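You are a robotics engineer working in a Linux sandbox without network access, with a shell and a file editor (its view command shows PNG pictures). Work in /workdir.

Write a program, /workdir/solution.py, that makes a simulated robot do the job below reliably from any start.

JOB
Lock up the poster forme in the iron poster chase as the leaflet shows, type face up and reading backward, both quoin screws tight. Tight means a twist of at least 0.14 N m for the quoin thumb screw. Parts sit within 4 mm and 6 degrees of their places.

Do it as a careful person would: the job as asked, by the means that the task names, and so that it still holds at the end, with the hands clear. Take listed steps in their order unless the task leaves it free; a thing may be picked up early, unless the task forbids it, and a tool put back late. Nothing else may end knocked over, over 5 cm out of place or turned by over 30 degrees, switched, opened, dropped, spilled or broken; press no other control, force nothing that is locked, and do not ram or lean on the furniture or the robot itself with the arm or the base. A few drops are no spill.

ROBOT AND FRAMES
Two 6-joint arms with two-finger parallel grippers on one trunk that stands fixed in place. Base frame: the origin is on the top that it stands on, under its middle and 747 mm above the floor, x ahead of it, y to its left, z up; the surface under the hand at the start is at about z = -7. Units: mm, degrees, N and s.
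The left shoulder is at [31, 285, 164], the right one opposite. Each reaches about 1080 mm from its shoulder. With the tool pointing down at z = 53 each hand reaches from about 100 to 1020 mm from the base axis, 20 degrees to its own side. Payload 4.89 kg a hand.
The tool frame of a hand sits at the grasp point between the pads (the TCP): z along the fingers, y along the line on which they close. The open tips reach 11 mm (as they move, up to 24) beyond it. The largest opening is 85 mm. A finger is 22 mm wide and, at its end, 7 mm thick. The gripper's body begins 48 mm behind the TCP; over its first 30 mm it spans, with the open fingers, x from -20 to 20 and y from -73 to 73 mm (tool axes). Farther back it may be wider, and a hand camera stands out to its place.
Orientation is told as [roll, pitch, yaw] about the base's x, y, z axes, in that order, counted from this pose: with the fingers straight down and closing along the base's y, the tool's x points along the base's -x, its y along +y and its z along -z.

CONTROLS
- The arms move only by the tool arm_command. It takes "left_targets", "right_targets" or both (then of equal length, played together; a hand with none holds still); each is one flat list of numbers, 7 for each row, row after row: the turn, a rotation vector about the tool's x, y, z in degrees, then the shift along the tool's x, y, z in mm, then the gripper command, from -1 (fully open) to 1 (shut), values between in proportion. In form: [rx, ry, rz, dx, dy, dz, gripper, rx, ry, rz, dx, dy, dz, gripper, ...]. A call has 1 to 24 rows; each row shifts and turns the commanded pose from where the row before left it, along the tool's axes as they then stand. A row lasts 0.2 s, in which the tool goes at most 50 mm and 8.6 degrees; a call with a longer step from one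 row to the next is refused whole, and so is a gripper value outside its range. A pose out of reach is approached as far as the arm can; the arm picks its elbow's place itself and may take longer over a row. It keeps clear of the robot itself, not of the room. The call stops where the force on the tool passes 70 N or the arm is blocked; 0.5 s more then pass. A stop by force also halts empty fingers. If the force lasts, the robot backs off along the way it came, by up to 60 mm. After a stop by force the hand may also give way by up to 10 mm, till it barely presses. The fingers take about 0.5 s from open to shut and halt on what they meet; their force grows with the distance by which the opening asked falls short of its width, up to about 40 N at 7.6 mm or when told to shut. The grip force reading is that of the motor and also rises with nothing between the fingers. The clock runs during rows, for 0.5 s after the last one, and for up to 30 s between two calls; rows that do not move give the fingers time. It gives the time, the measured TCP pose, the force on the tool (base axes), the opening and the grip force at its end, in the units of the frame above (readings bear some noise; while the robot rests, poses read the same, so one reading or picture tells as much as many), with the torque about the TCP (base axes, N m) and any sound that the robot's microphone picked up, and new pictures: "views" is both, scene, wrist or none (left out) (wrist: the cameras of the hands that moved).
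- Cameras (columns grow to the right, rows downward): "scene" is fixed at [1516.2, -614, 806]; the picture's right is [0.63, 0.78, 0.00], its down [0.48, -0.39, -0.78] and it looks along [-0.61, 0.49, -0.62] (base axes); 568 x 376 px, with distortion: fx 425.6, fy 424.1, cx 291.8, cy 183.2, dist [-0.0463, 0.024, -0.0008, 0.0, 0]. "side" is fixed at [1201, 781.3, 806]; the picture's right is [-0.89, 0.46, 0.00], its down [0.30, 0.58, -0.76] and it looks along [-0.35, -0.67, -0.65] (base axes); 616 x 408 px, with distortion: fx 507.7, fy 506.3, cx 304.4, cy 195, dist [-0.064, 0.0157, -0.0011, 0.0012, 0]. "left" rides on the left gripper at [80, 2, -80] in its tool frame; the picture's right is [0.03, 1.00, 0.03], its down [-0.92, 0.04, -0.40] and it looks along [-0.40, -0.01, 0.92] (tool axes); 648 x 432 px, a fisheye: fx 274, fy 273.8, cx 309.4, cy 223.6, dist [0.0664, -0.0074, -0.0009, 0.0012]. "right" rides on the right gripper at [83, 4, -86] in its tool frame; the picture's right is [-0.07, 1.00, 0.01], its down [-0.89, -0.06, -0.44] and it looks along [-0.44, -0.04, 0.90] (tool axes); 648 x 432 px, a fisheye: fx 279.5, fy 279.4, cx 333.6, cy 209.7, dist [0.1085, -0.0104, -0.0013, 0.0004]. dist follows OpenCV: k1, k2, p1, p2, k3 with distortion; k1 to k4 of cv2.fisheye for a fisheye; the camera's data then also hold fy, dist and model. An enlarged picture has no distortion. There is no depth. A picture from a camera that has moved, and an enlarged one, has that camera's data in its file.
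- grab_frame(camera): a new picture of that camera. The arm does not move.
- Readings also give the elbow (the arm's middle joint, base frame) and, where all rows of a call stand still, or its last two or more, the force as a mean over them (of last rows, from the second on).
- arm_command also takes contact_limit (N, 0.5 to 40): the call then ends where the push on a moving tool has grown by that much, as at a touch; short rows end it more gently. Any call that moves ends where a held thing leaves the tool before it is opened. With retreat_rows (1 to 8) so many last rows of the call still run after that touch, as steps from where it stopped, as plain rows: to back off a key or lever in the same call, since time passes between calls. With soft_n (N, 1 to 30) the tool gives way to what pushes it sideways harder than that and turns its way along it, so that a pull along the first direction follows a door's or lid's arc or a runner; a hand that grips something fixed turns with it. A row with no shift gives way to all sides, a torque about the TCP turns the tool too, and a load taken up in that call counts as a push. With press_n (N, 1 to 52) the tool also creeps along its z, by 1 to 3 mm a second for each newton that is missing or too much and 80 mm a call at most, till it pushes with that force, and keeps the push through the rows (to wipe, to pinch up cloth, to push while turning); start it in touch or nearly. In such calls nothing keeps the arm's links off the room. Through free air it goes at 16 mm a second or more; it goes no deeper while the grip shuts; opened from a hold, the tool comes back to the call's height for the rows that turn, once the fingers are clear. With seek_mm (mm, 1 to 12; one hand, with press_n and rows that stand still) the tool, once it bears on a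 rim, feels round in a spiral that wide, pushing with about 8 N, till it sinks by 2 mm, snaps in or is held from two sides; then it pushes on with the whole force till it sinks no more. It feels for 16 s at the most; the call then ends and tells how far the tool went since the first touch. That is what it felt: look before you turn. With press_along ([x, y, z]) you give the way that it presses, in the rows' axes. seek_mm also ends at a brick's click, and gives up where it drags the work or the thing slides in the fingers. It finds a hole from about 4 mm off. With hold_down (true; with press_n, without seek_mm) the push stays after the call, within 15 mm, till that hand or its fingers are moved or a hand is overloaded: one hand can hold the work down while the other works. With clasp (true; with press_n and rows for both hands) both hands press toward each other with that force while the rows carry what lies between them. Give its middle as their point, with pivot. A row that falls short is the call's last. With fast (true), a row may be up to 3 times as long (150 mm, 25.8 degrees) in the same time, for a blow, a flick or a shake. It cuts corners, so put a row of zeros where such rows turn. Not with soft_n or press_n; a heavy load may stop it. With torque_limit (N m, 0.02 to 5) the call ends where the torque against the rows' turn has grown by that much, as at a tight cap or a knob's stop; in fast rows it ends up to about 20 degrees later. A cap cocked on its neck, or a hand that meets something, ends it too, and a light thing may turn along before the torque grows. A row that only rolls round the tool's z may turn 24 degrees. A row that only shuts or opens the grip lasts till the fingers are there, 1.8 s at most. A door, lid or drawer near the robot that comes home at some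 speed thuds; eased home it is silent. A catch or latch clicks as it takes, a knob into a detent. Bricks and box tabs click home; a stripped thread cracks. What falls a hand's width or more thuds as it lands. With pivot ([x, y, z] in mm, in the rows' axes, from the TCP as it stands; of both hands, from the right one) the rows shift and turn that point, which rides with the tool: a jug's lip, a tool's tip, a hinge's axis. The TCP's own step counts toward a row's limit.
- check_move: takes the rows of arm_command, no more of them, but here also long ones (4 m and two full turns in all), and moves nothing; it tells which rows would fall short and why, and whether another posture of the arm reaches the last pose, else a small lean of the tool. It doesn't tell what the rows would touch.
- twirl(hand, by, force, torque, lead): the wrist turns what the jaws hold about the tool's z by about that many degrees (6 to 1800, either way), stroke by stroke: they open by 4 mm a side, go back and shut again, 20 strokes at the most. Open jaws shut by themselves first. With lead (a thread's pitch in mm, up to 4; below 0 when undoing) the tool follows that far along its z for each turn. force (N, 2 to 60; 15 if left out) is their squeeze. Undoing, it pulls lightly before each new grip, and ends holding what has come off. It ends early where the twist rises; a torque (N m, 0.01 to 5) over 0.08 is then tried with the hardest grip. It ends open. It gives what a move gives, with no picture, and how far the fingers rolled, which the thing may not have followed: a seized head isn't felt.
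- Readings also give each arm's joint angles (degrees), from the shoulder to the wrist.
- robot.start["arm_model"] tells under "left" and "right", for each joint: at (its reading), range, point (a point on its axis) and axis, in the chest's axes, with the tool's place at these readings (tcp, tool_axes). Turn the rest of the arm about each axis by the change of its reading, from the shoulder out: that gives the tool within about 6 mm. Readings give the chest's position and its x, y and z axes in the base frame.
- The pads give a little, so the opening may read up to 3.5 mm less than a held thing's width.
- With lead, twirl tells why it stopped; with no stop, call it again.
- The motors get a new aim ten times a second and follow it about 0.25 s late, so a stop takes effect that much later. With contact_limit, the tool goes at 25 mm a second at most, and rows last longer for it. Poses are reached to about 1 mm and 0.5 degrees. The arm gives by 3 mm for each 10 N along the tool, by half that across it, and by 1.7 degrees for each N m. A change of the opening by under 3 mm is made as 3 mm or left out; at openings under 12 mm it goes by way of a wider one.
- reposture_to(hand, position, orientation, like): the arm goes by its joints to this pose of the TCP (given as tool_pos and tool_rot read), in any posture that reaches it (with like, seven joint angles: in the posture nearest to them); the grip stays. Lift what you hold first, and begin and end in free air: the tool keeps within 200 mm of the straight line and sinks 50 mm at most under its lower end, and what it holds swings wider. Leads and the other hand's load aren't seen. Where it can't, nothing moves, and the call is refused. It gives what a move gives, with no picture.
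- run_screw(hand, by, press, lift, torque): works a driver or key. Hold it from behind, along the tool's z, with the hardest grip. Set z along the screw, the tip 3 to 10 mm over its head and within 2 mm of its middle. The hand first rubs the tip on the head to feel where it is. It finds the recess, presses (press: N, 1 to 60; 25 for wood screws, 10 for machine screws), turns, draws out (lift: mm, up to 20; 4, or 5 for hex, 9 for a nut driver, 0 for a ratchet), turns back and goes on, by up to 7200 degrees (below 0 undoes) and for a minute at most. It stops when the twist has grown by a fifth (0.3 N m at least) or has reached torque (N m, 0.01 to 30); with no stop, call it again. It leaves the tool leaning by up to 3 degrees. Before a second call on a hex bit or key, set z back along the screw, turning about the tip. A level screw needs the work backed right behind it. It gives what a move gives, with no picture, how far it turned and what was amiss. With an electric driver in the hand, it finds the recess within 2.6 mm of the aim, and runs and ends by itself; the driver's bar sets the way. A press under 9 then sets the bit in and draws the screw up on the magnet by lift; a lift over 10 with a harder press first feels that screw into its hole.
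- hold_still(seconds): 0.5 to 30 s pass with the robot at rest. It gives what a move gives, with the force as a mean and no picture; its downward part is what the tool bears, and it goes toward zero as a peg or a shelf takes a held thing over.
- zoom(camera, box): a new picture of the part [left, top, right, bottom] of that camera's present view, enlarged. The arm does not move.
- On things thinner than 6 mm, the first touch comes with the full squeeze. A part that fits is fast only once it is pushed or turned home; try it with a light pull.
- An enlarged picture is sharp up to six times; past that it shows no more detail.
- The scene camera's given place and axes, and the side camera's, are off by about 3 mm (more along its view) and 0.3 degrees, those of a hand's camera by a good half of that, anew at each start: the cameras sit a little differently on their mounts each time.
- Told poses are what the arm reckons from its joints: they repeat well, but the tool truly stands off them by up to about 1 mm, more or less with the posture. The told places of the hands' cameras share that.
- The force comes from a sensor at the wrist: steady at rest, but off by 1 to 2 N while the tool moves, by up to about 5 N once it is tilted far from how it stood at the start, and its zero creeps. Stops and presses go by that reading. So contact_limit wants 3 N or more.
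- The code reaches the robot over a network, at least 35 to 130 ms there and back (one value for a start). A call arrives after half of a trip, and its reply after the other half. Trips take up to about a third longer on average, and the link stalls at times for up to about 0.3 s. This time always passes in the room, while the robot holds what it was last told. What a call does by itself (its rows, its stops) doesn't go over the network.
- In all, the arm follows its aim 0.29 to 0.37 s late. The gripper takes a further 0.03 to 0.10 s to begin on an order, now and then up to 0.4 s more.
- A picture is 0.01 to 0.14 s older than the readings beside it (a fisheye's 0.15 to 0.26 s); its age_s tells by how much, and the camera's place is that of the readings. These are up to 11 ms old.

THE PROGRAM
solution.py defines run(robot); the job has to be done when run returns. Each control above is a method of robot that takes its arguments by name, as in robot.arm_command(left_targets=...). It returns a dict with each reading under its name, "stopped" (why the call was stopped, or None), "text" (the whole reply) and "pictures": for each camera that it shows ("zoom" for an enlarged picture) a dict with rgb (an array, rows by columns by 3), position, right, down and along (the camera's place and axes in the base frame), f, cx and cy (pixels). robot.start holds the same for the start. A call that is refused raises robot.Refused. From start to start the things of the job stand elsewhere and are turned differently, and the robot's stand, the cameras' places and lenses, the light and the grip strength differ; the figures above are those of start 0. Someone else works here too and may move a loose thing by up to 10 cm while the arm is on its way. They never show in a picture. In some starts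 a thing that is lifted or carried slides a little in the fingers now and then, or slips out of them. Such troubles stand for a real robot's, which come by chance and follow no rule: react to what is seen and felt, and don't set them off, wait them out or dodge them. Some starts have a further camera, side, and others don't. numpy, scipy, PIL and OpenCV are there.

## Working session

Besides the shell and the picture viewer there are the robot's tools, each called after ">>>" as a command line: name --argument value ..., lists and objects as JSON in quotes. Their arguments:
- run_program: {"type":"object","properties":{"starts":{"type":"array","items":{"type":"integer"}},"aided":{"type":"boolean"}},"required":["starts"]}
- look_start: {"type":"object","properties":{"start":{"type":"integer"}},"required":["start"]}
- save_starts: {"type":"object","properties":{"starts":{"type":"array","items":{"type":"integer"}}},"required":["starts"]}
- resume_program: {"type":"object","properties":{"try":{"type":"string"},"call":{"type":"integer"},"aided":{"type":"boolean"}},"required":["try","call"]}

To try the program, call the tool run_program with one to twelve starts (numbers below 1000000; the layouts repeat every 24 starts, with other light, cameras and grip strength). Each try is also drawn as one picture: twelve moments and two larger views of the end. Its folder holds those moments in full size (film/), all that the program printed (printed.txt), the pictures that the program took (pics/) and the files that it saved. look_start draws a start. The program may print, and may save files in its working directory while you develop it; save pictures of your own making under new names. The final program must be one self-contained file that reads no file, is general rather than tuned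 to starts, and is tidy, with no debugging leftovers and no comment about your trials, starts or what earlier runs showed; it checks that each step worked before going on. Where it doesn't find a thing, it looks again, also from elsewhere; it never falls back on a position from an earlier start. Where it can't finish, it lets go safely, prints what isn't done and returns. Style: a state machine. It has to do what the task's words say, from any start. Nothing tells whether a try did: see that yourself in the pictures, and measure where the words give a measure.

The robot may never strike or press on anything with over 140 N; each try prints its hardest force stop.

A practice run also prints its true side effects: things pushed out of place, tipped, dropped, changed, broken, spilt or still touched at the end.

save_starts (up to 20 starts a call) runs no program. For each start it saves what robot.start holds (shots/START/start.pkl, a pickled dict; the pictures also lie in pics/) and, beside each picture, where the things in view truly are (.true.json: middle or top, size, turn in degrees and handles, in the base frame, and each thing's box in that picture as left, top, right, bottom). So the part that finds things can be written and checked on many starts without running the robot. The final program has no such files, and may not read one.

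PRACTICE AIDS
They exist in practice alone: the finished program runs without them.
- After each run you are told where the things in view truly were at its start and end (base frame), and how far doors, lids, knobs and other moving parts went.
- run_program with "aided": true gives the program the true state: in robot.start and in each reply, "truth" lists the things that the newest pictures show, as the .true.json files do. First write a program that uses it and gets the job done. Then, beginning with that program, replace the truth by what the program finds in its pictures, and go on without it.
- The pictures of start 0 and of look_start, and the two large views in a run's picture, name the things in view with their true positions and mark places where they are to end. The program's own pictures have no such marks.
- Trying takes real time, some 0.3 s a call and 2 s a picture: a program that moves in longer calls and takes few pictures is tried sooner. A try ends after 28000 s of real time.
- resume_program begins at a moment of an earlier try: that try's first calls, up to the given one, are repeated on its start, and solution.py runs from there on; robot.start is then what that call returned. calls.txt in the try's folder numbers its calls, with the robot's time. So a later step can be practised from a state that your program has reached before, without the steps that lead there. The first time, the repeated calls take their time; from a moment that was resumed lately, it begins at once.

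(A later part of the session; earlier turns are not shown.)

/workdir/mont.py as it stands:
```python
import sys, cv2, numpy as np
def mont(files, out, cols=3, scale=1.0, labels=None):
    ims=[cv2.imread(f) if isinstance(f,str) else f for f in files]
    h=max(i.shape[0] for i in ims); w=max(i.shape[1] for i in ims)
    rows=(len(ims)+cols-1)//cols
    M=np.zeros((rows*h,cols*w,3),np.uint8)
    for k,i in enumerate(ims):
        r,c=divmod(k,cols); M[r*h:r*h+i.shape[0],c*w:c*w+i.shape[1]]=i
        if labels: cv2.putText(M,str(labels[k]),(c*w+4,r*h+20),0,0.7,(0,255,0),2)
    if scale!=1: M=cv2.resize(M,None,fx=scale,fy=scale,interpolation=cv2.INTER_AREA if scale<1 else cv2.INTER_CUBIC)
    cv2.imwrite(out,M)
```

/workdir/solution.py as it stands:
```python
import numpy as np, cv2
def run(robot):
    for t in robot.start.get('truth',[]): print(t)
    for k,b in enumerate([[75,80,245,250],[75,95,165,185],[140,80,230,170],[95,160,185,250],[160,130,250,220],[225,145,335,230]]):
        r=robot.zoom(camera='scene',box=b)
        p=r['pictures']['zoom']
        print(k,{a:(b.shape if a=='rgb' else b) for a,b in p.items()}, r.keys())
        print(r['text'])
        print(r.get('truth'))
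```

>>> run_program --starts '[5]' --aided true

```text
start 5: the program ran to its end; ended at 1 s after 6 calls; force stops 0; side effects: none; picture: runs/003_start5/film.png
truly, at the start (base frame, mm): poster letter p middle [810.0, -160.0, 10.0], turned -97.0 degrees; poster letter r middle [704.0, -161.0, 10.0], turned 113.0 degrees; poster letter i middle [666.0, -444.0, 10.0], turned -52.0 degrees; poster letter n middle [961.0, -356.0, 10.0], turned 173.0 degrees; poster letter t middle [860.0, -223.0, 10.0], turned -159.0 degrees; poster letter s middle [927.0, -132.0, 10.0], turned -97.0 degrees; poster letter a middle [1054.0, -65.0, 10.0], turned 14.0 degrees; poster letter l middle [891.0, -469.0, 10.0], turned 83.0 degrees; poster letter e middle [977.0, 10.0, 10.0], turned -116.0 degrees; beech furniture stick middle [900.0, 278.0, 6.0], turned 88.0 degrees; beech furniture stick middle [798.0, 190.0, 6.0], turned 3.0 degrees; brass rule middle [729.0, 295.0, 10.0], turned 93.0 degrees; red side stick middle [694.0, 284.0, 6.0], turned 89.0 degrees; steel quoin middle [992.0, 215.0, 10.0], turned -160.0 degrees; steel quoin middle [804.0, -375.0, 10.0], turned 30.0 degrees; quoin thumb screw middle [896.0, 529.0, 11.0], turned -56.0 degrees
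truly, at the end (base frame, mm): poster letter p middle [810.0, -160.0, 10.0], turned -97.0 degrees; poster letter r middle [704.0, -161.0, 10.0], turned 113.0 degrees; poster letter i middle [666.0, -444.0, 10.0], turned -52.0 degrees; poster letter n middle [961.0, -356.0, 10.0], turned 173.0 degrees; poster letter t middle [860.0, -223.0, 10.0], turned -159.0 degrees; poster letter s middle [927.0, -132.0, 10.0], turned -97.0 degrees; poster letter a middle [1054.0, -65.0, 10.0], turned 14.0 degrees; poster letter l middle [891.0, -469.0, 10.0], turned 83.0 degrees; poster letter e middle [977.0, 10.0, 10.0], turned -116.0 degrees; beech furniture stick middle [900.0, 278.0, 6.0], turned 88.0 degrees; beech furniture stick middle [798.0, 190.0, 6.0], turned 3.0 degrees; brass rule middle [729.0, 295.0, 10.0], turned 93.0 degrees; red side stick middle [694.0, 284.0, 6.0], turned 89.0 degrees; steel quoin middle [992.0, 215.0, 10.0], turned -160.0 degrees; steel quoin middle [804.0, -375.0, 10.0], turned 30.0 degrees; quoin thumb screw middle [896.0, 529.0, 11.0], turned -56.0 degrees
: 1729.5, 'cx': 312.5, 'cy': 222.2, 'age_s': 0.066, 'rgb': (377, 568, 3)} dict_keys(['stopped', 'text', '4.41 times; it has an f, cx and cy of its own', 'truth', 'pictures'])
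4.41 times; it has an f, cx and cy of its own
[{'name': 'poster letter p', 'centre': [810.0, -160.0, 10.0], 'size': [29.0, 48.0, 22.0], 'yaw': -97.0, 'tilt': 0, 'foot_top_z': [-2.0, 21.0]}, {'name': 'poster letter r', 'centre': [704.0, -161.0, 10.0], 'size': [30.0, 48.0, 22.0], 'yaw': 113.0, 'tilt': 0, 'foot_top_z': [-2.0, 21.0]}, {'name': 'poster letter i', 'centre': [666.0, -444.0, 10.0], 'size': [16.0, 48.0, 22.0], 'yaw': -52.0, 'tilt': 0, 'foot_top_z': [-2.0, 21.0]}, {'name': 'poster letter n', 'centre': [961.0, -356.0, 10.0], 'size': [32.0, 48.0, 22.0], 'yaw': 173.0, 'tilt': 0, 'foot_top_z': [-2.0, 21.0]}, {'name': 'poster letter t', 'centre': [860.0, -223.0, 10.0], 'size': [28.0, 48.0, 22.0], 'yaw': -159.0, 'tilt': 0, 'foot_top_z': [-2.0, 21.0]}, {'name': 'poster letter s', 'centre': [927.0, -132.0, 10.0], 'size': [34.0, 48.0, 22.0], 'yaw': -97.0, 'tilt': 0, 'foot_top_z': [-2.0, 21.0]}, {'name': 'poster letter a', 'centre': [1054.0, -65.0, 10.0], 'size': [38.0, 48.0, 22.0], 'yaw': 14.0, 'tilt': 0, 'foot_top_z': [-2.0, 21.0]}, {'name': 'poster letter l', 'centre': [891.0, -469.0, 10.0], 'size': [31.0, 48.0, 22.0], 'yaw': 83.0, 'tilt': 0, 'foot_top_z': [-2.0, 21.0]}, {'name': 'poster letter e', 'centre': [977.0, 10.0, 10.0], 'size': [32.0, 48.0, 22.0], 'yaw': -116.0, 'tilt': 0, 'foot_top_z': [-2.0, 21.0]}, {'name': 'beech furniture stick', 'centre': [900.0, 278.0, 6.0], 'size': [136.0, 16.0, 15.0], 'yaw': 88.0, 'tilt': 0, 'foot_top_z': [-2.0, 14.0]}, {'name': 'beech furniture stick', 'centre': [798.0, 190.0, 6.0], 'size': [136.0, 16.0, 15.0], 'yaw': 3.0, 'tilt': 0, 'foot_top_z': [-2.0, 14.0]}, {'name': 'brass rule', 'centre': [729.0, 295.0, 10.0], 'size': [136.0, 12.0, 22.0], 'yaw': 93.0, 'tilt': 0, 'foot_top_z': [-2.0, 21.0]}, {'name': 'red side stick', 'centre': [694.0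, 284.0, 6.0], 'size': [161.0, 15.0, 15.0], 'yaw': 89.0, 'tilt': 0, 'foot_top_z': [-2.0, 14.0]}, {'name': 'steel quoin', 'centre': [992.0, 215.0, 10.0], 'size': [135.0, 19.0, 23.0], 'yaw': -160.0, 'tilt': 0, 'foot_top_z': [-2.0, 21.0]}, {'name': 'steel quoin', 'centre': [804.0, -375.0, 10.0], 'size': [135.0, 19.0, 23.0], 'yaw': 30.0, 'tilt': 0, 'foot_top_z': [-2.0, 21.0]}, {'name': 'quoin thumb screw', 'centre': [896.0, 529.0, 11.0], 'size': [24.0, 24.0, 26.0], 'yaw': -56.0, 'tilt': 0, 'foot_top_z': [-2.0, 24.0]}]
```

```bash
cd /workdir; ls runs runs/003_start5 runs/003_start5/pics runs/003_start5/film; cat runs/003_start5/calls.txt
```

```text
runs:
003_start5

runs/003_start5:
calls.txt
film
film.png
pics
printed.txt
solution.py

runs/003_start5/film:
00_0s.png
01_0s.png
02_0s.png
03_0s.png
04_0s.png
05_0s.png
06_1s.png
07_1s.png
08_1s.png
09_1s.png
10_1s.png
11_1s.png

runs/003_start5/pics:
000_left.json
000_left.png
000_right.json
000_right.png
000_scene.json
000_scene.png
000_side.json
000_side.png
001_zoom.json
001_zoom.png
002_zoom.json
002_zoom.png
003_zoom.json
003_zoom.png
004_zoom.json
004_zoom.png
005_zoom.json
005_zoom.png
006_zoom.json
006_zoom.png
1 0.1 s zoom
2 0.2 s zoom
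3 0.4 s zoom
4 0.5 s zoom
5 0.7 s zoom
6 0.8 s zoom
```

View /workdir/runs/003_start5/film.png

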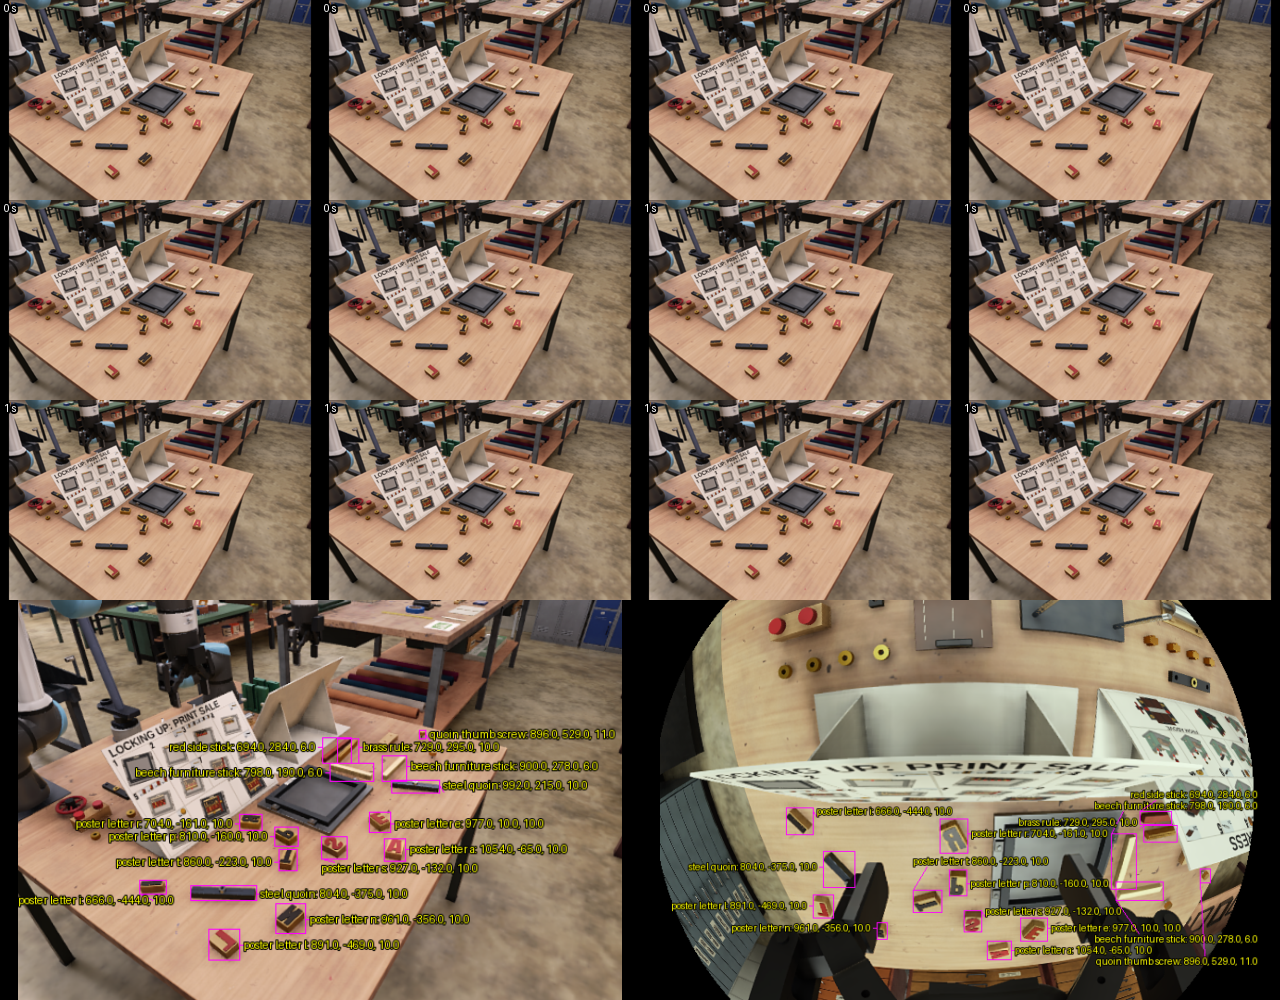

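```bash
cd /workdir; python3 -c "
from mont import *
mont([f'runs/003_start5/pics/00{i}_zoom.png' for i in range(1,7)],'v/a.png',3,1)
"; cat runs/003_start5/pics/001_zoom.json runs/003_start5/pics/002_zoom.json runs/003_start5/pics/000_scene.json
```

```text
{"position": [1286.9, -758.6, 655.7], "right": [0.8486, 0.529, 0.0], "down": [0.313, -0.5021, -0.8062], "along": [-0.4265, 0.6842, -0.5917], "f": 840.4, "cx": 563.0, "cy": 255.3, "age_s": 0.076}{"position": [1286.9, -758.6, 655.7], "right": [0.8486, 0.529, 0.0], "down": [0.313, -0.5021, -0.8062], "along": [-0.4265, 0.6842, -0.5917], "f": 1583.8, "cx": 972.6, "cy": 417.8, "age_s": 0.083}{"position": [1286.9, -758.6, 655.7], "right": [0.8486, 0.529, 0.0], "down": [0.313, -0.5021, -0.8062], "along": [-0.4265, 0.6842, -0.5917], "f": 392.0, "cx": 286.5, "cy": 195.2, "fy": 392.1, "dist": [-0.1042, 0.0408, -0.0005, -0.0011, 0], "model": "radial", "age_s": 0.032}
```

View /workdir/v/a.png

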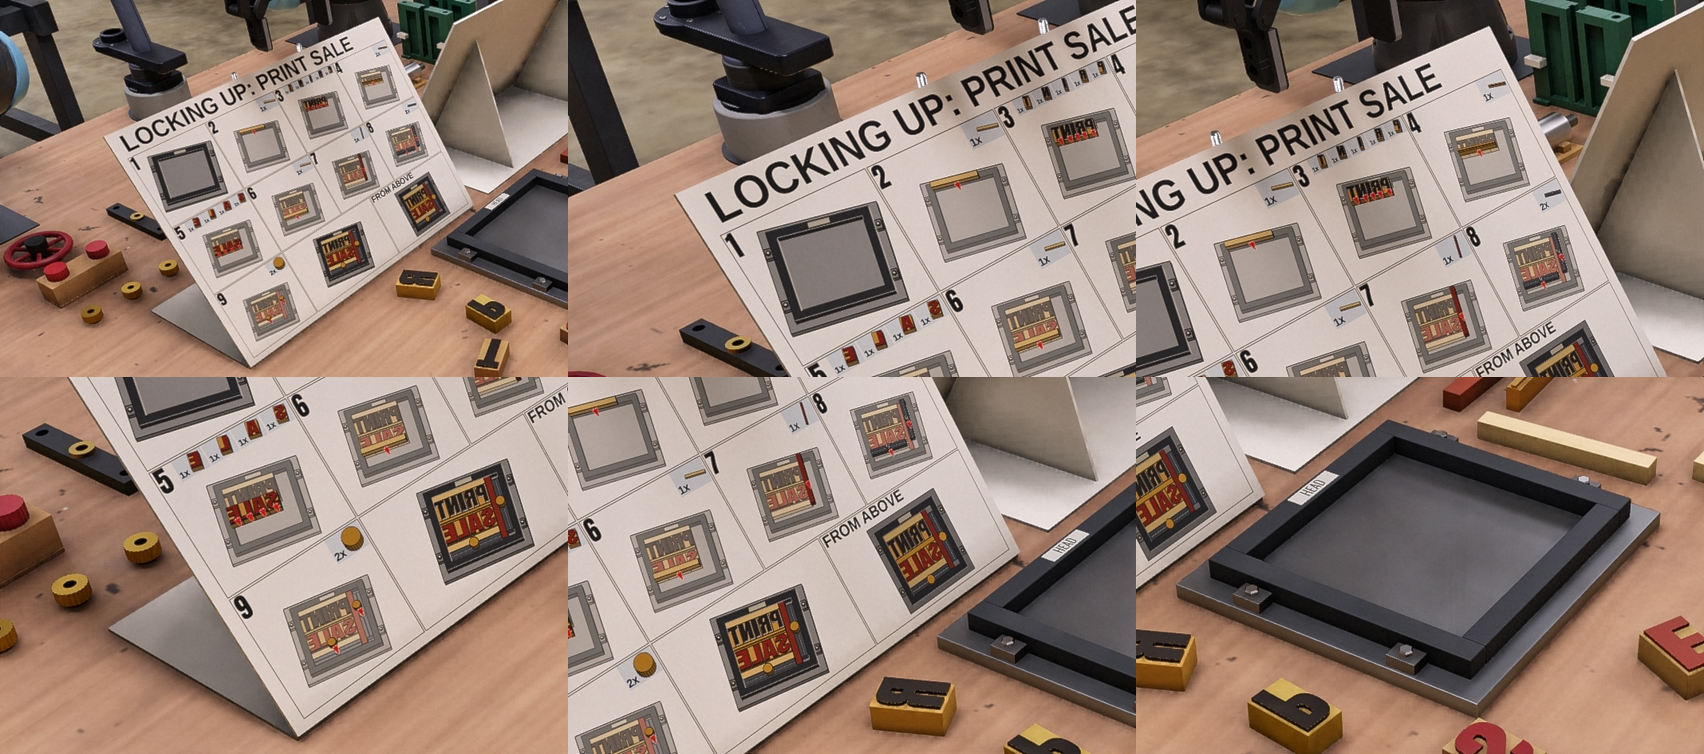

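```bash
cd /workdir; python3 - <<'E'
import json,glob,pickle,numpy as np
A={}
for i in range(24):
    T={}
    for f in glob.glob(f'/workdir/shots/{i}/pics/*.true.json'):
        for t in json.load(open(f))['things']:
            T[(t['name'],tuple(t['centre']))]=t
    if not T: continue
    s={t['name']:t for t in T.values()}
    print(i,'z',s['poster letter p']['foot_top_z'],[ (n.split()[-1][:5],[int(x) for x in s[n]['size']]) for n in ['poster letter a','beech furniture stick','brass rule','red side stick','steel quoin','quoin thumb screw']],[(t['name'],t['tilt']) for t in T.values() if t['tilt']])
    for t in T.values(): A.setdefault(t['name'],[]).append(t['centre'])
for n,v in A.items():
    v=np.array(v); print(n,v.min(0),v.max(0))
E
cat > lib0.py <<'E'
import numpy as np, cv2
from scipy.spatial.transform import Rotation as Rot
R0=np.diag([-1.,1,-1])
def Rof(rpy): return Rot.from_euler('xyz',rpy,degrees=True).as_matrix()@R0
class Bot:
    def __init__(s,robot):
        s.r=robot; s.last=dict(robot.start); s.g={'left':-1.,'right':-1.}
    def pose(s,h): return np.array(s.last[h+'_tool_pos']),Rof(s.last[h+'_tool_rot'])
    def go(s,h,p,rpy,g=None,step=40,**kw):
        if g is not None: s.g[h]=g
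        p0,Ra=s.pose(h); Rb=Rof(rpy); p=np.array(p,float)
        rv=Rot.from_matrix(Ra.T@Rb).as_rotvec(degrees=True)
        n=int(max(1,np.ceil(np.linalg.norm(p-p0)/step),np.ceil(np.linalg.norm(rv)/8)))
        rows=[];R=Ra
        for k in range(n):
            rows.append([*(rv/n),*(R.T@(p-p0)/n),s.g[h]]); R=R@Rot.from_rotvec(rv/n,degrees=True).as_matrix()
        for k in range(0,n,24):
            r=s.r.arm_command(**{h+'_targets':[float(x) for row in rows[k:k+24] for x in row]},**kw); s.last.update(r)
        print(h,p,rpy,'->',r['t'],r[h+'_tool_pos'],r[h+'_tool_rot'],r[h+'_joint angles'],r[h+'_contact_force'],r[h+'_opening'],r['stopped'])
        return r
E
cat lib0.py > solution.py; cat >> solution.py <<'E'
def proj(c,P):
    d=np.array(P,float)-c['position']; x,y,z=d@c['right'],d@c['down'],d@c['along']
    r=np.hypot(x,y); th=np.arctan2(r,z); k=c['dist']; td=th*(1+k[0]*th**2+k[1]*th**4+k[2]*th**6+k[3]*th**8)
    return c['cx']+c['f']*td*x/r, c['cy']+c['fy']*td*y/r
def run(robot):
    b=Bot(robot)
    def zoom(h,c,P,w):
        u,v=proj(c,P)
        r=robot.zoom(camera=h,box=[int(u-w*.75),int(v-w/2),int(u+w*.75),int(v+w/2)]); p=r['pictures']['zoom']
        print(u,v,r['text'],{a:(x.shape if a=='rgb' else x) for a,x in p.items()})
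    b.go('right',[560,-200,380],[0,0,0])
    b.go('right',[800,-200,380],[0,0,0])
    b.go('right',[800,-200,300],[0,0,-120])
    r=b.go('right',[740,-260,100],[0,0,-120],views='wrist'); print(r['text'])
    c=r['pictures']['right']
    zoom('right',c,[605,-150,45],150)
    zoom('right',c,[605,-260,45],150)
    zoom('right',c,[704,-161,10],100)
    r=b.go('right',[840,-375,80],[0,0,0],views='wrist')
    zoom('right',r['pictures']['right'],[804,-375,10],200)
    zoom('right',r['pictures']['right'],[804,-375,15],80)
    b.go('right',[840,-375,300],[0,0,0])
    b.go('left',[600,256,380],[0,0,0])
    b.go('left',[850,256,380],[0,0,0])
    r=b.go('left',[920,529,60],[0,0,0],views='wrist')
    zoom('left',r['pictures']['left'],[896,529,11],100)
    r=b.go('left',[830,529,60],[0,0,0],views='wrist')
    zoom('left',r['pictures']['left'],[896,529,11],72)
    b.go('left',[850,529,200],[0,0,0])
    r=b.go('left',[820,10,160],[0,0,0],views='wrist')
    zoom('left',r['pictures']['left'],[780,10,11],330)
E
```

```text
0 z [-7.0, 17.0] [('a', [40, 52, 24]), ('stick', [146, 18, 17]), ('rule', [146, 12, 24]), ('stick', [173, 17, 17]), ('quoin', [145, 21, 25]), ('screw', [26, 26, 28])] []
1 z [-7.0, 17.0] [('a', [41, 52, 24]), ('stick', [148, 18, 17]), ('rule', [148, 13, 24]), ('stick', [175, 17, 17]), ('quoin', [147, 21, 25]), ('screw', [26, 26, 28])] []
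2 z [-10.0, 14.0] [('a', [40, 51, 24]), ('stick', [145, 17, 16]), ('rule', [145, 12, 24]), ('stick', [172, 16, 16]), ('quoin', [144, 21, 25]), ('screw', [26, 26, 28])] []
3 z [-2.0, 20.0] [('a', [38, 49, 23]), ('stick', [139, 17, 16]), ('rule', [139, 12, 23]), ('stick', [165, 16, 16]), ('quoin', [138, 20, 24]), ('screw', [25, 25, 27])] []
4 z [-10.0, 15.0] [('a', [41, 53, 25]), ('stick', [148, 18, 17]), ('rule', [148, 13, 25]), ('stick', [176, 17, 17]), ('quoin', [147, 21, 25]), ('screw', [26, 26, 28])] []
5 z [-2.0, 21.0] [('a', [38, 48, 22]), ('stick', [136, 16, 15]), ('rule', [136, 12, 22]), ('stick', [161, 15, 15]), ('quoin', [135, 19, 23]), ('screw', [24, 24, 26])] []
6 z [-10.0, 13.0] [('a', [38, 48, 23]), ('stick', [137, 16, 15]), ('rule', [137, 12, 23]), ('stick', [162, 16, 15]), ('quoin', [136, 19, 23]), ('screw', [24, 24, 26])] []
7 z [-8.0, 14.0] [('a', [37, 47, 22]), ('stick', [134, 16, 15]), ('rule', [134, 11, 22]), ('stick', [158, 15, 15]), ('quoin', [133, 19, 23]), ('screw', [24, 24, 26])] []
8 z [-6.0, 16.0] [('a', [37, 48, 22]), ('stick', [136, 16, 15]), ('rule', [136, 12, 22]), ('stick', [161, 15, 15]), ('quoin', [135, 19, 23]), ('screw', [24, 24, 26])] []
9 z [-4.0, 18.0] [('a', [36, 46, 22]), ('stick', [130, 16, 15]), ('rule', [130, 11, 22]), ('stick', [154, 15, 15]), ('quoin', [129, 18, 22]), ('screw', [23, 23, 25])] []
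10 z [-3.0, 22.0] [('a', [41, 53, 25]), ('stick', [150, 18, 17]), ('rule', [150, 13, 25]), ('stick', [178, 17, 17]), ('quoin', [149, 21, 26]), ('screw', [27, 27, 29])] []
11 z [-9.0, 14.0] [('a', [38, 49, 23]), ('stick', [137, 17, 16]), ('rule', [137, 12, 23]), ('stick', [162, 16, 16]), ('quoin', [136, 19, 23]), ('screw', [24, 24, 26])] []
12 z [-7.0, 17.0] [('a', [40, 51, 24]), ('stick', [145, 17, 16]), ('rule', [145, 12, 24]), ('stick', [172, 16, 16]), ('quoin', [144, 21, 25]), ('screw', [26, 26, 28])] []
13 z [-4.0, 19.0] [('a', [39, 50, 23]), ('stick', [141, 17, 16]), ('rule', [141, 12, 23]), ('stick', [167, 16, 16]), ('quoin', [140, 20, 24]), ('screw', [25, 25, 27])] []
14 z [-4.0, 19.0] [('a', [39, 50, 23]), ('stick', [140, 17, 16]), ('rule', [140, 12, 23]), ('stick', [166, 16, 16]), ('quoin', [139, 20, 24]), ('screw', [25, 25, 27])] []
16 z [-2.0, 20.0] [('a', [37, 48, 22]), ('stick', [135, 16, 15]), ('rule', [135, 11, 22]), ('stick', [160, 15, 15]), ('quoin', [134, 19, 23]), ('screw', [24, 24, 26])] []
17 z [-10.0, 15.0] [('a', [41, 53, 25]), ('stick', [149, 18, 17]), ('rule', [149, 13, 25]), ('stick', [177, 17, 17]), ('quoin', [148, 21, 25]), ('screw', [26, 26, 29])] []
18 z [-5.0, 16.0] [('a', [37, 47, 22]), ('stick', [132, 16, 15]), ('rule', [132, 11, 22]), ('stick', [157, 15, 15]), ('quoin', [131, 19, 23]), ('screw', [23, 23, 25])] []
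20 z [0.0, 22.0] [('a', [38, 49, 23]), ('stick', [137, 16, 16]), ('rule', [137, 12, 23]), ('stick', [162, 16, 16]), ('quoin', [136, 19, 23]), ('screw', [24, 24, 26])] []
21 z [-5.0, 17.0] [('a', [36, 46, 22]), ('stick', [130, 16, 15]), ('rule', [130, 11, 22]), ('stick', [154, 15, 15]), ('quoin', [129, 18, 22]), ('screw', [23, 23, 25])] []
22 z [-4.0, 18.0] [('a', [37, 47, 22]), ('stick', [134, 16, 15]), ('rule', [134, 11, 22]), ('stick', [158, 15, 15]), ('quoin', [133, 19, 23]), ('screw', [24, 24, 26])] []
23 z [0.0, 23.0] [('a', [40, 51, 24]), ('stick', [143, 17, 16]), ('rule', [143, 12, 24]), ('stick', [170, 16, 16]), ('quoin', [142, 20, 24]), ('screw', [25, 25, 27])] []
poster letter p [ 340. -612.    2.] [1072.    9.   11.]
poster letter r [ 204. -505.    2.] [1035.   11.   11.]
poster letter i [ 304. -564.    2.] [1073. -101.   11.]
poster letter n [ 509. -485.    2.] [961.   9.  11.]
poster letter t [ 246. -603.    2.] [1020.  109.   11.]
poster letter s [ 227. -527.    2.] [1011.  -33.   11.]
poster letter a [ 385. -526.    2.] [1054.  -47.   11.]
poster letter l [ 388. -507.    2.] [1054. -111.   11.]
poster letter e [ 390. -487.    2.] [1046.   10.   11.]
beech furniture stick [ 655. -510.   -2.] [1021.  558.    8.]
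brass rule [ 702. -590.    2.] [1027.  464.   11.]
red side stick [ 649. -470.   -2.] [1028.  464.    8.]
steel quoin [ 108. -617.    2.] [1052.  533.   12.]
quoin thumb screw [ 654. -172.    3.] [963. 529.  13.]
```

>>> run_program --starts '[5]'

```text
start 5: the program crashed; ended at 10 s after 5 calls; force stops 0; side effects: none; picture: runs/004_start5/film.png
truly, at the start (base frame, mm): poster letter p middle [810.0, -160.0, 10.0], turned -97.0 degrees; poster letter r middle [704.0, -161.0, 10.0], turned 113.0 degrees; poster letter i middle [666.0, -444.0, 10.0], turned -52.0 degrees; poster letter n middle [961.0, -356.0, 10.0], turned 173.0 degrees; poster letter t middle [860.0, -223.0, 10.0], turned -159.0 degrees; poster letter s middle [927.0, -132.0, 10.0], turned -97.0 degrees; poster letter a middle [1054.0, -65.0, 10.0], turned 14.0 degrees; poster letter l middle [891.0, -469.0, 10.0], turned 83.0 degrees; poster letter e middle [977.0, 10.0, 10.0], turned -116.0 degrees; beech furniture stick middle [900.0, 278.0, 6.0], turned 88.0 degrees; beech furniture stick middle [798.0, 190.0, 6.0], turned 3.0 degrees; brass rule middle [729.0, 295.0, 10.0], turned 93.0 degrees; red side stick middle [694.0, 284.0, 6.0], turned 89.0 degrees; steel quoin middle [992.0, 215.0, 10.0], turned -160.0 degrees; steel quoin middle [804.0, -375.0, 10.0], turned 30.0 degrees; quoin thumb screw middle [896.0, 529.0, 11.0], turned -56.0 degrees
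truly, at the end (base frame, mm): poster letter p middle [810.0, -160.0, 10.0], turned -97.0 degrees; poster letter r middle [704.0, -161.0, 10.0], turned 113.0 degrees; poster letter i middle [666.0, -444.0, 10.0], turned -52.0 degrees; poster letter n middle [961.0, -356.0, 10.0], turned 173.0 degrees; poster letter t middle [860.0, -223.0, 10.0], turned -159.0 degrees; poster letter s middle [927.0, -132.0, 10.0], turned -97.0 degrees; poster letter a middle [1054.0, -65.0, 10.0], turned 14.0 degrees; poster letter l middle [891.0, -469.0, 10.0], turned 83.0 degrees; poster letter e middle [977.0, 10.0, 10.0], turned -116.0 degrees; beech furniture stick middle [900.0, 278.0, 6.0], turned 88.0 degrees; beech furniture stick middle [798.0, 190.0, 6.0], turned 3.0 degrees; brass rule middle [729.0, 295.0, 10.0], turned 93.0 degrees; red side stick middle [694.0, 284.0, 6.0], turned 89.0 degrees; steel quoin middle [992.0, 215.0, 10.0], turned -160.0 degrees; steel quoin middle [804.0, -375.0, 10.0], turned 30.0 degrees; quoin thumb screw middle [896.0, 529.0, 11.0], turned -56.0 degrees
right [ 560. -200.  380.] [0, 0, 0] -> 1.4 [559.7, -200.1, 380.1] [0.1, 0.0, 0.0] [9.5, 5.2, 0.0, 79.7, 85.0, 89.9, 9.5] [0.0, 0.1, -1.1] 85.3 None
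right [ 800. -200.  380.] [0, 0, 0] -> 3.6 [800.6, -200.6, 379.9] [0.0, 0.0, 0.0] [6.5, 45.4, 0.0, 20.6, 66.0, 90.0, 6.5] [-0.7, -0.5, 0.3] 85.3 None
right [ 800. -200.  300.] [0, 0, -120] -> 7.5 [799.9, -200.1, 300.7] [-0.2, 0.0, -120.1] [6.5, 39.9, 0.0, 42.4, 82.1, 89.9, 126.6] [-0.4, -0.2, 0.2] 85.3 None
right [ 740. -260.  100.] [0, 0, -120] -> 9.5 [740.4, -259.9, 99.5] [0.3, 0.2, -120.0] [2.2, 33.5, 0.0, 83.4, 117.3, 90.0, 122.2] [-0.3, -0.7, 0.4] 85.3 None
t: 9.5
left_tool_pos: [600.6, 256.5, 297.2]
left_tool_rot: [0.0, 0.0, 0.0]
left_contact_force: [0.0, 0.0, 0.2]
left_moment: [-0.01, 0.0, 0.0]
left_opening: 85.3
left_finger_force: 0.1
left_joint angles: [3.1, 8.0, 0.0, 88.7, 96.7, 90.0, 3.1]
left_elbow: [119.1, 410.0, 585.0]
right_tool_pos: [740.4, -259.9, 99.5]
right_tool_rot: [0.3, 0.2, -120.0]
right_contact_force: [-0.3, -0.7, 0.4]
right_moment: [0.1, -0.05, 0.0]
right_opening: 85.3
right_finger_force: 0.1
right_joint angles: [2.2, 33.5, 0.0, 83.4, 117.3, 90.0, 122.2]
right_elbow: [293.9, -403.9, 517.9]
right joints allow a turn about the tool's z of: [50.0, -290.0]
chest position: [-0.0, 0.0, 163.9]
chest axes: [[1.0, -0.0001, 0.0], [0.0001, 1.0, 0.0], [0.0, 0.0, 1.0]]
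Traceback (most recent call last):
  File "solution.py", line 36, in run
    zoom('right',c,[605,-150,45],150)
    ~~~~^^^^^^^^^^^^^^^^^^^^^^^^^^^^^
  File "solution.py", line 29, in zoom
    r=robot.zoom(camera=h,box=[int(u-w*.75),int(v-w/2),int(u+w*.75),int(v+w/2)]); p=r['pictures']['zoom']
Refused: -30 is not a number from 0 to 648
```

```bash
cd /workdir; cat > plot_layouts.py <<'E'
import json,glob,pickle,numpy as np,cv2
from mont import mont
def proj(c,P):
    d=P-c['position']; x,y,z=d@c['right'],d@c['down'],d@c['along']
    k=c['dist']; a,b=x/z,y/z; r2=a*a+b*b; m=1+k[0]*r2+k[1]*r2*r2
    return c['cx']+c['f']*(a*m+2*k[2]*a*b+k[3]*(r2+2*a*a)), c['cy']+c['fy']*(b*m+k[2]*(r2+2*b*b)+2*k[3]*a*b)
ims=[];L=[]
for i in range(24):
    T={}
    for f in glob.glob(f'/workdir/shots/{i}/pics/*.true.json'):
        for t in json.load(open(f))['things']:
            T[(t['name'],tuple(t['centre']))]=t
    if not T: continue
    d=pickle.load(open(f'shots/{i}/start.pkl','rb')); c=d['pictures']['scene']
    S=5
    X,Y=np.meshgrid(np.arange(-100,1300,S),np.arange(-800,800,S),indexing='ij')
    u,v=proj(c,np.stack([X,Y,0*X-5],-1).astype(float))
    im=cv2.remap(c['rgb'][...,::-1].copy(),u.astype('f4'),v.astype('f4'),1)
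    for t in T.values():
        cv2.circle(im,(int((t['centre'][1]+800)/S),int((t['centre'][0]+100)/S)),2,(255,0,255),-1)
    for y in (420,-420): cv2.circle(im,(int((y+800)/S),int(160/S)),int(900/S),(255,0,0),1); cv2.circle(im,(int((y+800)/S),int(160/S)),3,(255,0,0),-1)
    ims.append(im);L.append(i)
    print(i,[int(min(np.hypot(t['centre'][0]-60,t['centre'][1]-y) for y in (420,-420))) for t in T.values()])
mont(ims,'v/a.png',6,1,L)
E
python3 plot_layouts.py
sed -i 's/u,v=proj(c,P)$/u,v=proj(c,P); u=np.clip(u,w*.75,648-w*.75); v=np.clip(v,w\/2,432-w\/2)/' solution.py
```

```text
0 [1005, 1029, 1019, 737, 762, 679, 822, 697, 858, 815, 669, 891, 762, 698, 735, 598]
1 [706, 611, 524, 866, 812, 554, 714, 849, 782, 741, 777, 672, 643, 987, 596, 859]
2 [859, 724, 620, 658, 856, 943, 739, 603, 667, 810, 775, 885, 707, 1003, 745, 896]
3 [845, 648, 772, 899, 741, 620, 950, 722, 924, 869, 942, 822, 763, 1052, 744, 781]
4 [587, 858, 938, 947, 742, 678, 901, 1008, 650, 805, 721, 813, 674, 936, 764, 756]
5 [793, 694, 606, 903, 823, 913, 1055, 832, 1004, 851, 773, 680, 648, 954, 745, 843]
6 [604, 1001, 667, 868, 839, 625, 752, 693, 927, 766, 692, 934, 624, 940, 760, 895]
7 [908, 844, 905, 737, 696, 682, 800, 916, 841, 920, 668, 838, 804, 1065, 701, 870]
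8 [903, 674, 762, 982, 960, 978, 753, 817, 653, 728, 766, 818, 666, 955, 912, 707]
9 [339, 145, 258, 450, 223, 279, 344, 328, 420, 915, 597, 765, 838, 821, 144, 751]
10 [688, 588, 608, 690, 745, 634, 695, 929, 582, 785, 737, 1012, 657, 925, 829, 939]
11 [651, 789, 1017, 691, 766, 939, 885, 951, 675, 861, 968, 796, 698, 918, 818, 761]
12 [683, 934, 764, 845, 945, 702, 631, 742, 1001, 766, 731, 980, 668, 922, 646, 632]
13 [808, 695, 628, 822, 892, 776, 925, 873, 979, 642, 671, 872, 1017, 839, 713, 750]
14 [631, 702, 777, 692, 791, 963, 640, 781, 966, 958, 641, 757, 689, 957, 624, 615]
16 [777, 616, 980, 641, 775, 761, 846, 887, 613, 941, 751, 643, 657, 938, 689, 828]
17 [874, 917, 957, 799, 744, 614, 688, 610, 725, 910, 1048, 712, 654, 826, 689, 902]
18 [859, 751, 881, 839, 667, 689, 761, 936, 621, 726, 904, 777, 676, 775, 789, 969]
20 [822, 1014, 607, 827, 747, 649, 1005, 745, 753, 806, 966, 942, 748, 836, 802, 883]
21 [1064, 736, 991, 679, 852, 970, 799, 900, 685, 701, 975, 754, 638, 826, 792, 787]
22 [998, 656, 698, 843, 911, 965, 753, 901, 960, 831, 684, 974, 720, 730, 748, 830]
23 [942, 759, 838, 837, 648, 817, 647, 705, 859, 990, 755, 676, 657, 848, 627, 914]
```

View /workdir/v/a.png

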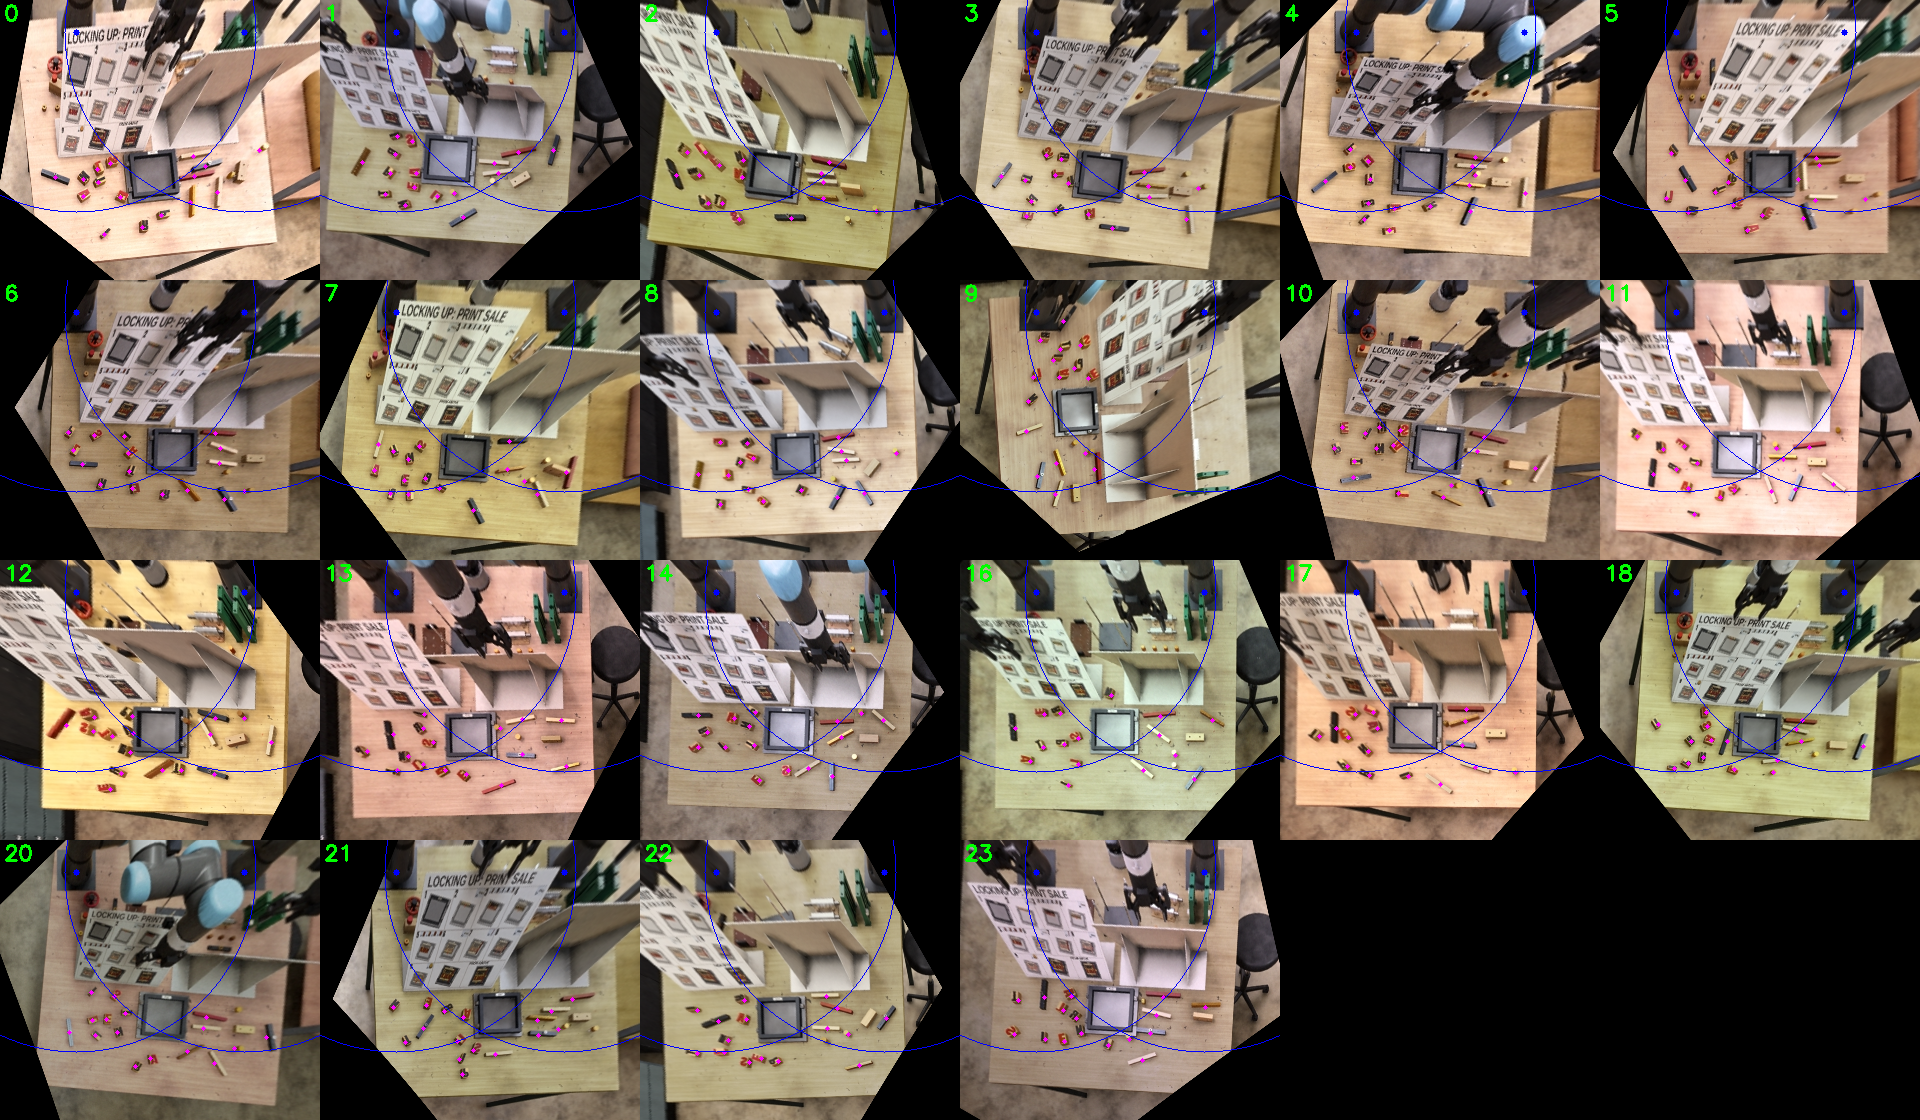

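>>> run_program --starts '[5]' --aided true

```text
start 5: the program ran to its end; ended at 30 s after 20 calls; force stops 0; side effects: none; picture: runs/005_start5/film.png
truly, at the start (base frame, mm): poster letter p middle [810.0, -160.0, 10.0], turned -97.0 degrees; poster letter r middle [704.0, -161.0, 10.0], turned 113.0 degrees; poster letter i middle [666.0, -444.0, 10.0], turned -52.0 degrees; poster letter n middle [961.0, -356.0, 10.0], turned 173.0 degrees; poster letter t middle [860.0, -223.0, 10.0], turned -159.0 degrees; poster letter s middle [927.0, -132.0, 10.0], turned -97.0 degrees; poster letter a middle [1054.0, -65.0, 10.0], turned 14.0 degrees; poster letter l middle [891.0, -469.0, 10.0], turned 83.0 degrees; poster letter e middle [977.0, 10.0, 10.0], turned -116.0 degrees; beech furniture stick middle [900.0, 278.0, 6.0], turned 88.0 degrees; beech furniture stick middle [798.0, 190.0, 6.0], turned 3.0 degrees; brass rule middle [729.0, 295.0, 10.0], turned 93.0 degrees; red side stick middle [694.0, 284.0, 6.0], turned 89.0 degrees; steel quoin middle [992.0, 215.0, 10.0], turned -160.0 degrees; steel quoin middle [804.0, -375.0, 10.0], turned 30.0 degrees; quoin thumb screw middle [896.0, 529.0, 11.0], turned -56.0 degrees
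truly, at the end (base frame, mm): poster letter p middle [810.0, -160.0, 10.0], turned -97.0 degrees; poster letter r middle [704.0, -161.0, 10.0], turned 113.0 degrees; poster letter i middle [666.0, -444.0, 10.0], turned -52.0 degrees; poster letter n middle [961.0, -356.0, 10.0], turned 173.0 degrees; poster letter t middle [860.0, -223.0, 10.0], turned -159.0 degrees; poster letter s middle [927.0, -132.0, 10.0], turned -97.0 degrees; poster letter a middle [1054.0, -65.0, 10.0], turned 14.0 degrees; poster letter l middle [891.0, -469.0, 10.0], turned 83.0 degrees; poster letter e middle [977.0, 10.0, 10.0], turned -116.0 degrees; beech furniture stick middle [900.0, 278.0, 6.0], turned 88.0 degrees; beech furniture stick middle [798.0, 190.0, 6.0], turned 3.0 degrees; brass rule middle [729.0, 295.0, 10.0], turned 93.0 degrees; red side stick middle [694.0, 284.0, 6.0], turned 89.0 degrees; steel quoin middle [992.0, 215.0, 10.0], turned -160.0 degrees; steel quoin middle [804.0, -375.0, 10.0], turned 30.0 degrees; quoin thumb screw middle [896.0, 529.0, 11.0], turned -56.0 degrees
), 'along': array([ 0.4161, -0.0391, -0.9085]), 'f': 520.0, 'cx': 281.7, 'cy': 418.1, 'age_s': 0.196, 'rgb': (648, 648, 3)}
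333.43640705585597 177.43708642438065 5.20 times; it has an f, cx and cy of its own {'position': array([ 756.3, -378.6,  167.2]), 'right': array([ 0.0493,  0.9986, -0.0207]), 'down': array([ 0.9079, -0.0361,  0.4175]), 'along': array([ 0.4162, -0.0394, -0.9085]), 'f': 1495.3, 'cx': 235.0, 'cy': 527.6, 'age_s': 0.17, 'rgb': (648, 648, 3)}
right [ 840. -375.  300.] [0, 0, 0] -> 16.4 [839.1, -374.9, 299.4] [-0.1, 0.0, 0.0] [-6.5, 41.5, 0.0, 39.9, 81.3, 90.1, -6.6] [-0.2, -0.1, -0.7] 85.3 None
left [600. 256. 380.] [0, 0, 0] -> 17.8 [600.0, 256.2, 379.9] [0.0, 0.0, 0.0] [3.1, 7.8, 0.0, 76.8, 84.7, 90.0, 3.1] [0.0, 0.0, -0.1] 85.3 None
left [850. 256. 380.] [0, 0, 0] -> 20.0 [832.5, 256.5, 379.6] [0.0, -0.3, 0.0] [2.2, 55.1, 0.0, 1.7, 57.1, 90.0, 2.2] [0.4, -0.5, 0.5] 85.3 None
left [920. 529.  60.] [0, 0, 0] -> 23.1 [919.2, 529.3, 59.4] [-0.2, 0.0, 0.0] [-16.2, 60.7, 0.0, 39.7, 100.3, 89.8, -16.2] [0.0, -0.5, -0.3] 85.3 None
340.8024614795805 178.7001624835683 4.12 times; it has an f, cx and cy of its own {'position': array([844.6, 527.8, 144.3]), 'right': array([ 0.0636,  0.9979, -0.0114]), 'down': array([ 0.8655, -0.0495,  0.4985]), 'along': array([ 0.497 , -0.0416, -0.8668]), 'f': 1247.1, 'cx': 268.4, 'cy': 531.4, 'age_s': 0.217, 'rgb': (648, 648, 3)}
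left [830. 529.  60.] [0, 0, 0] -> 24.8 [830.1, 529.0, 60.3] [0.3, 0.1, 0.0] [-17.9, 46.2, 0.0, 67.2, 113.4, 90.3, -17.9] [0.3, 0.3, 0.6] 85.3 None
345.8320352702559 312.2221156513296 5.67 times; it has an f, cx and cy of its own {'position': array([755.3, 526.4, 145.1]), 'right': array([ 0.0638,  0.9979, -0.0035]), 'down': array([ 0.8663, -0.0537,  0.4965]), 'along': array([ 0.4953, -0.0347, -0.868 ]), 'f': 1716.5, 'cx': 217.7, 'cy': -188.0, 'age_s': 0.235, 'rgb': (648, 648, 3)}
left [850. 529. 200.] [0, 0, 0] -> 26.6 [849.8, 529.1, 199.5] [-0.1, -0.3, 0.0] [-17.6, 43.8, 0.0, 50.6, 94.6, 89.9, -17.6] [0.1, -0.5, -0.2] 85.3 None
left [820.  10. 160.] [0, 0, 0] -> 30.2 [820.5, 9.1, 160.3] [0.0, 0.1, 0.0] [19.4, 58.6, 0.0, 29.0, 87.4, 90.0, 19.5] [0.3, 0.0, 1.5] 85.3 None
336.95604107069875 165.0 0.80 times; it has an f, cx and cy of its own {'position': array([745.9,   6.8, 245.4]), 'right': array([ 0.064 ,  0.9979, -0.0094]), 'down': array([ 0.8665, -0.0509,  0.4966]), 'along': array([ 0.495 , -0.0399, -0.8679]), 'f': 242.1, 'cx': 302.5, 'cy': 420.5, 'age_s': 0.222, 'rgb': (648, 648, 3)}
```

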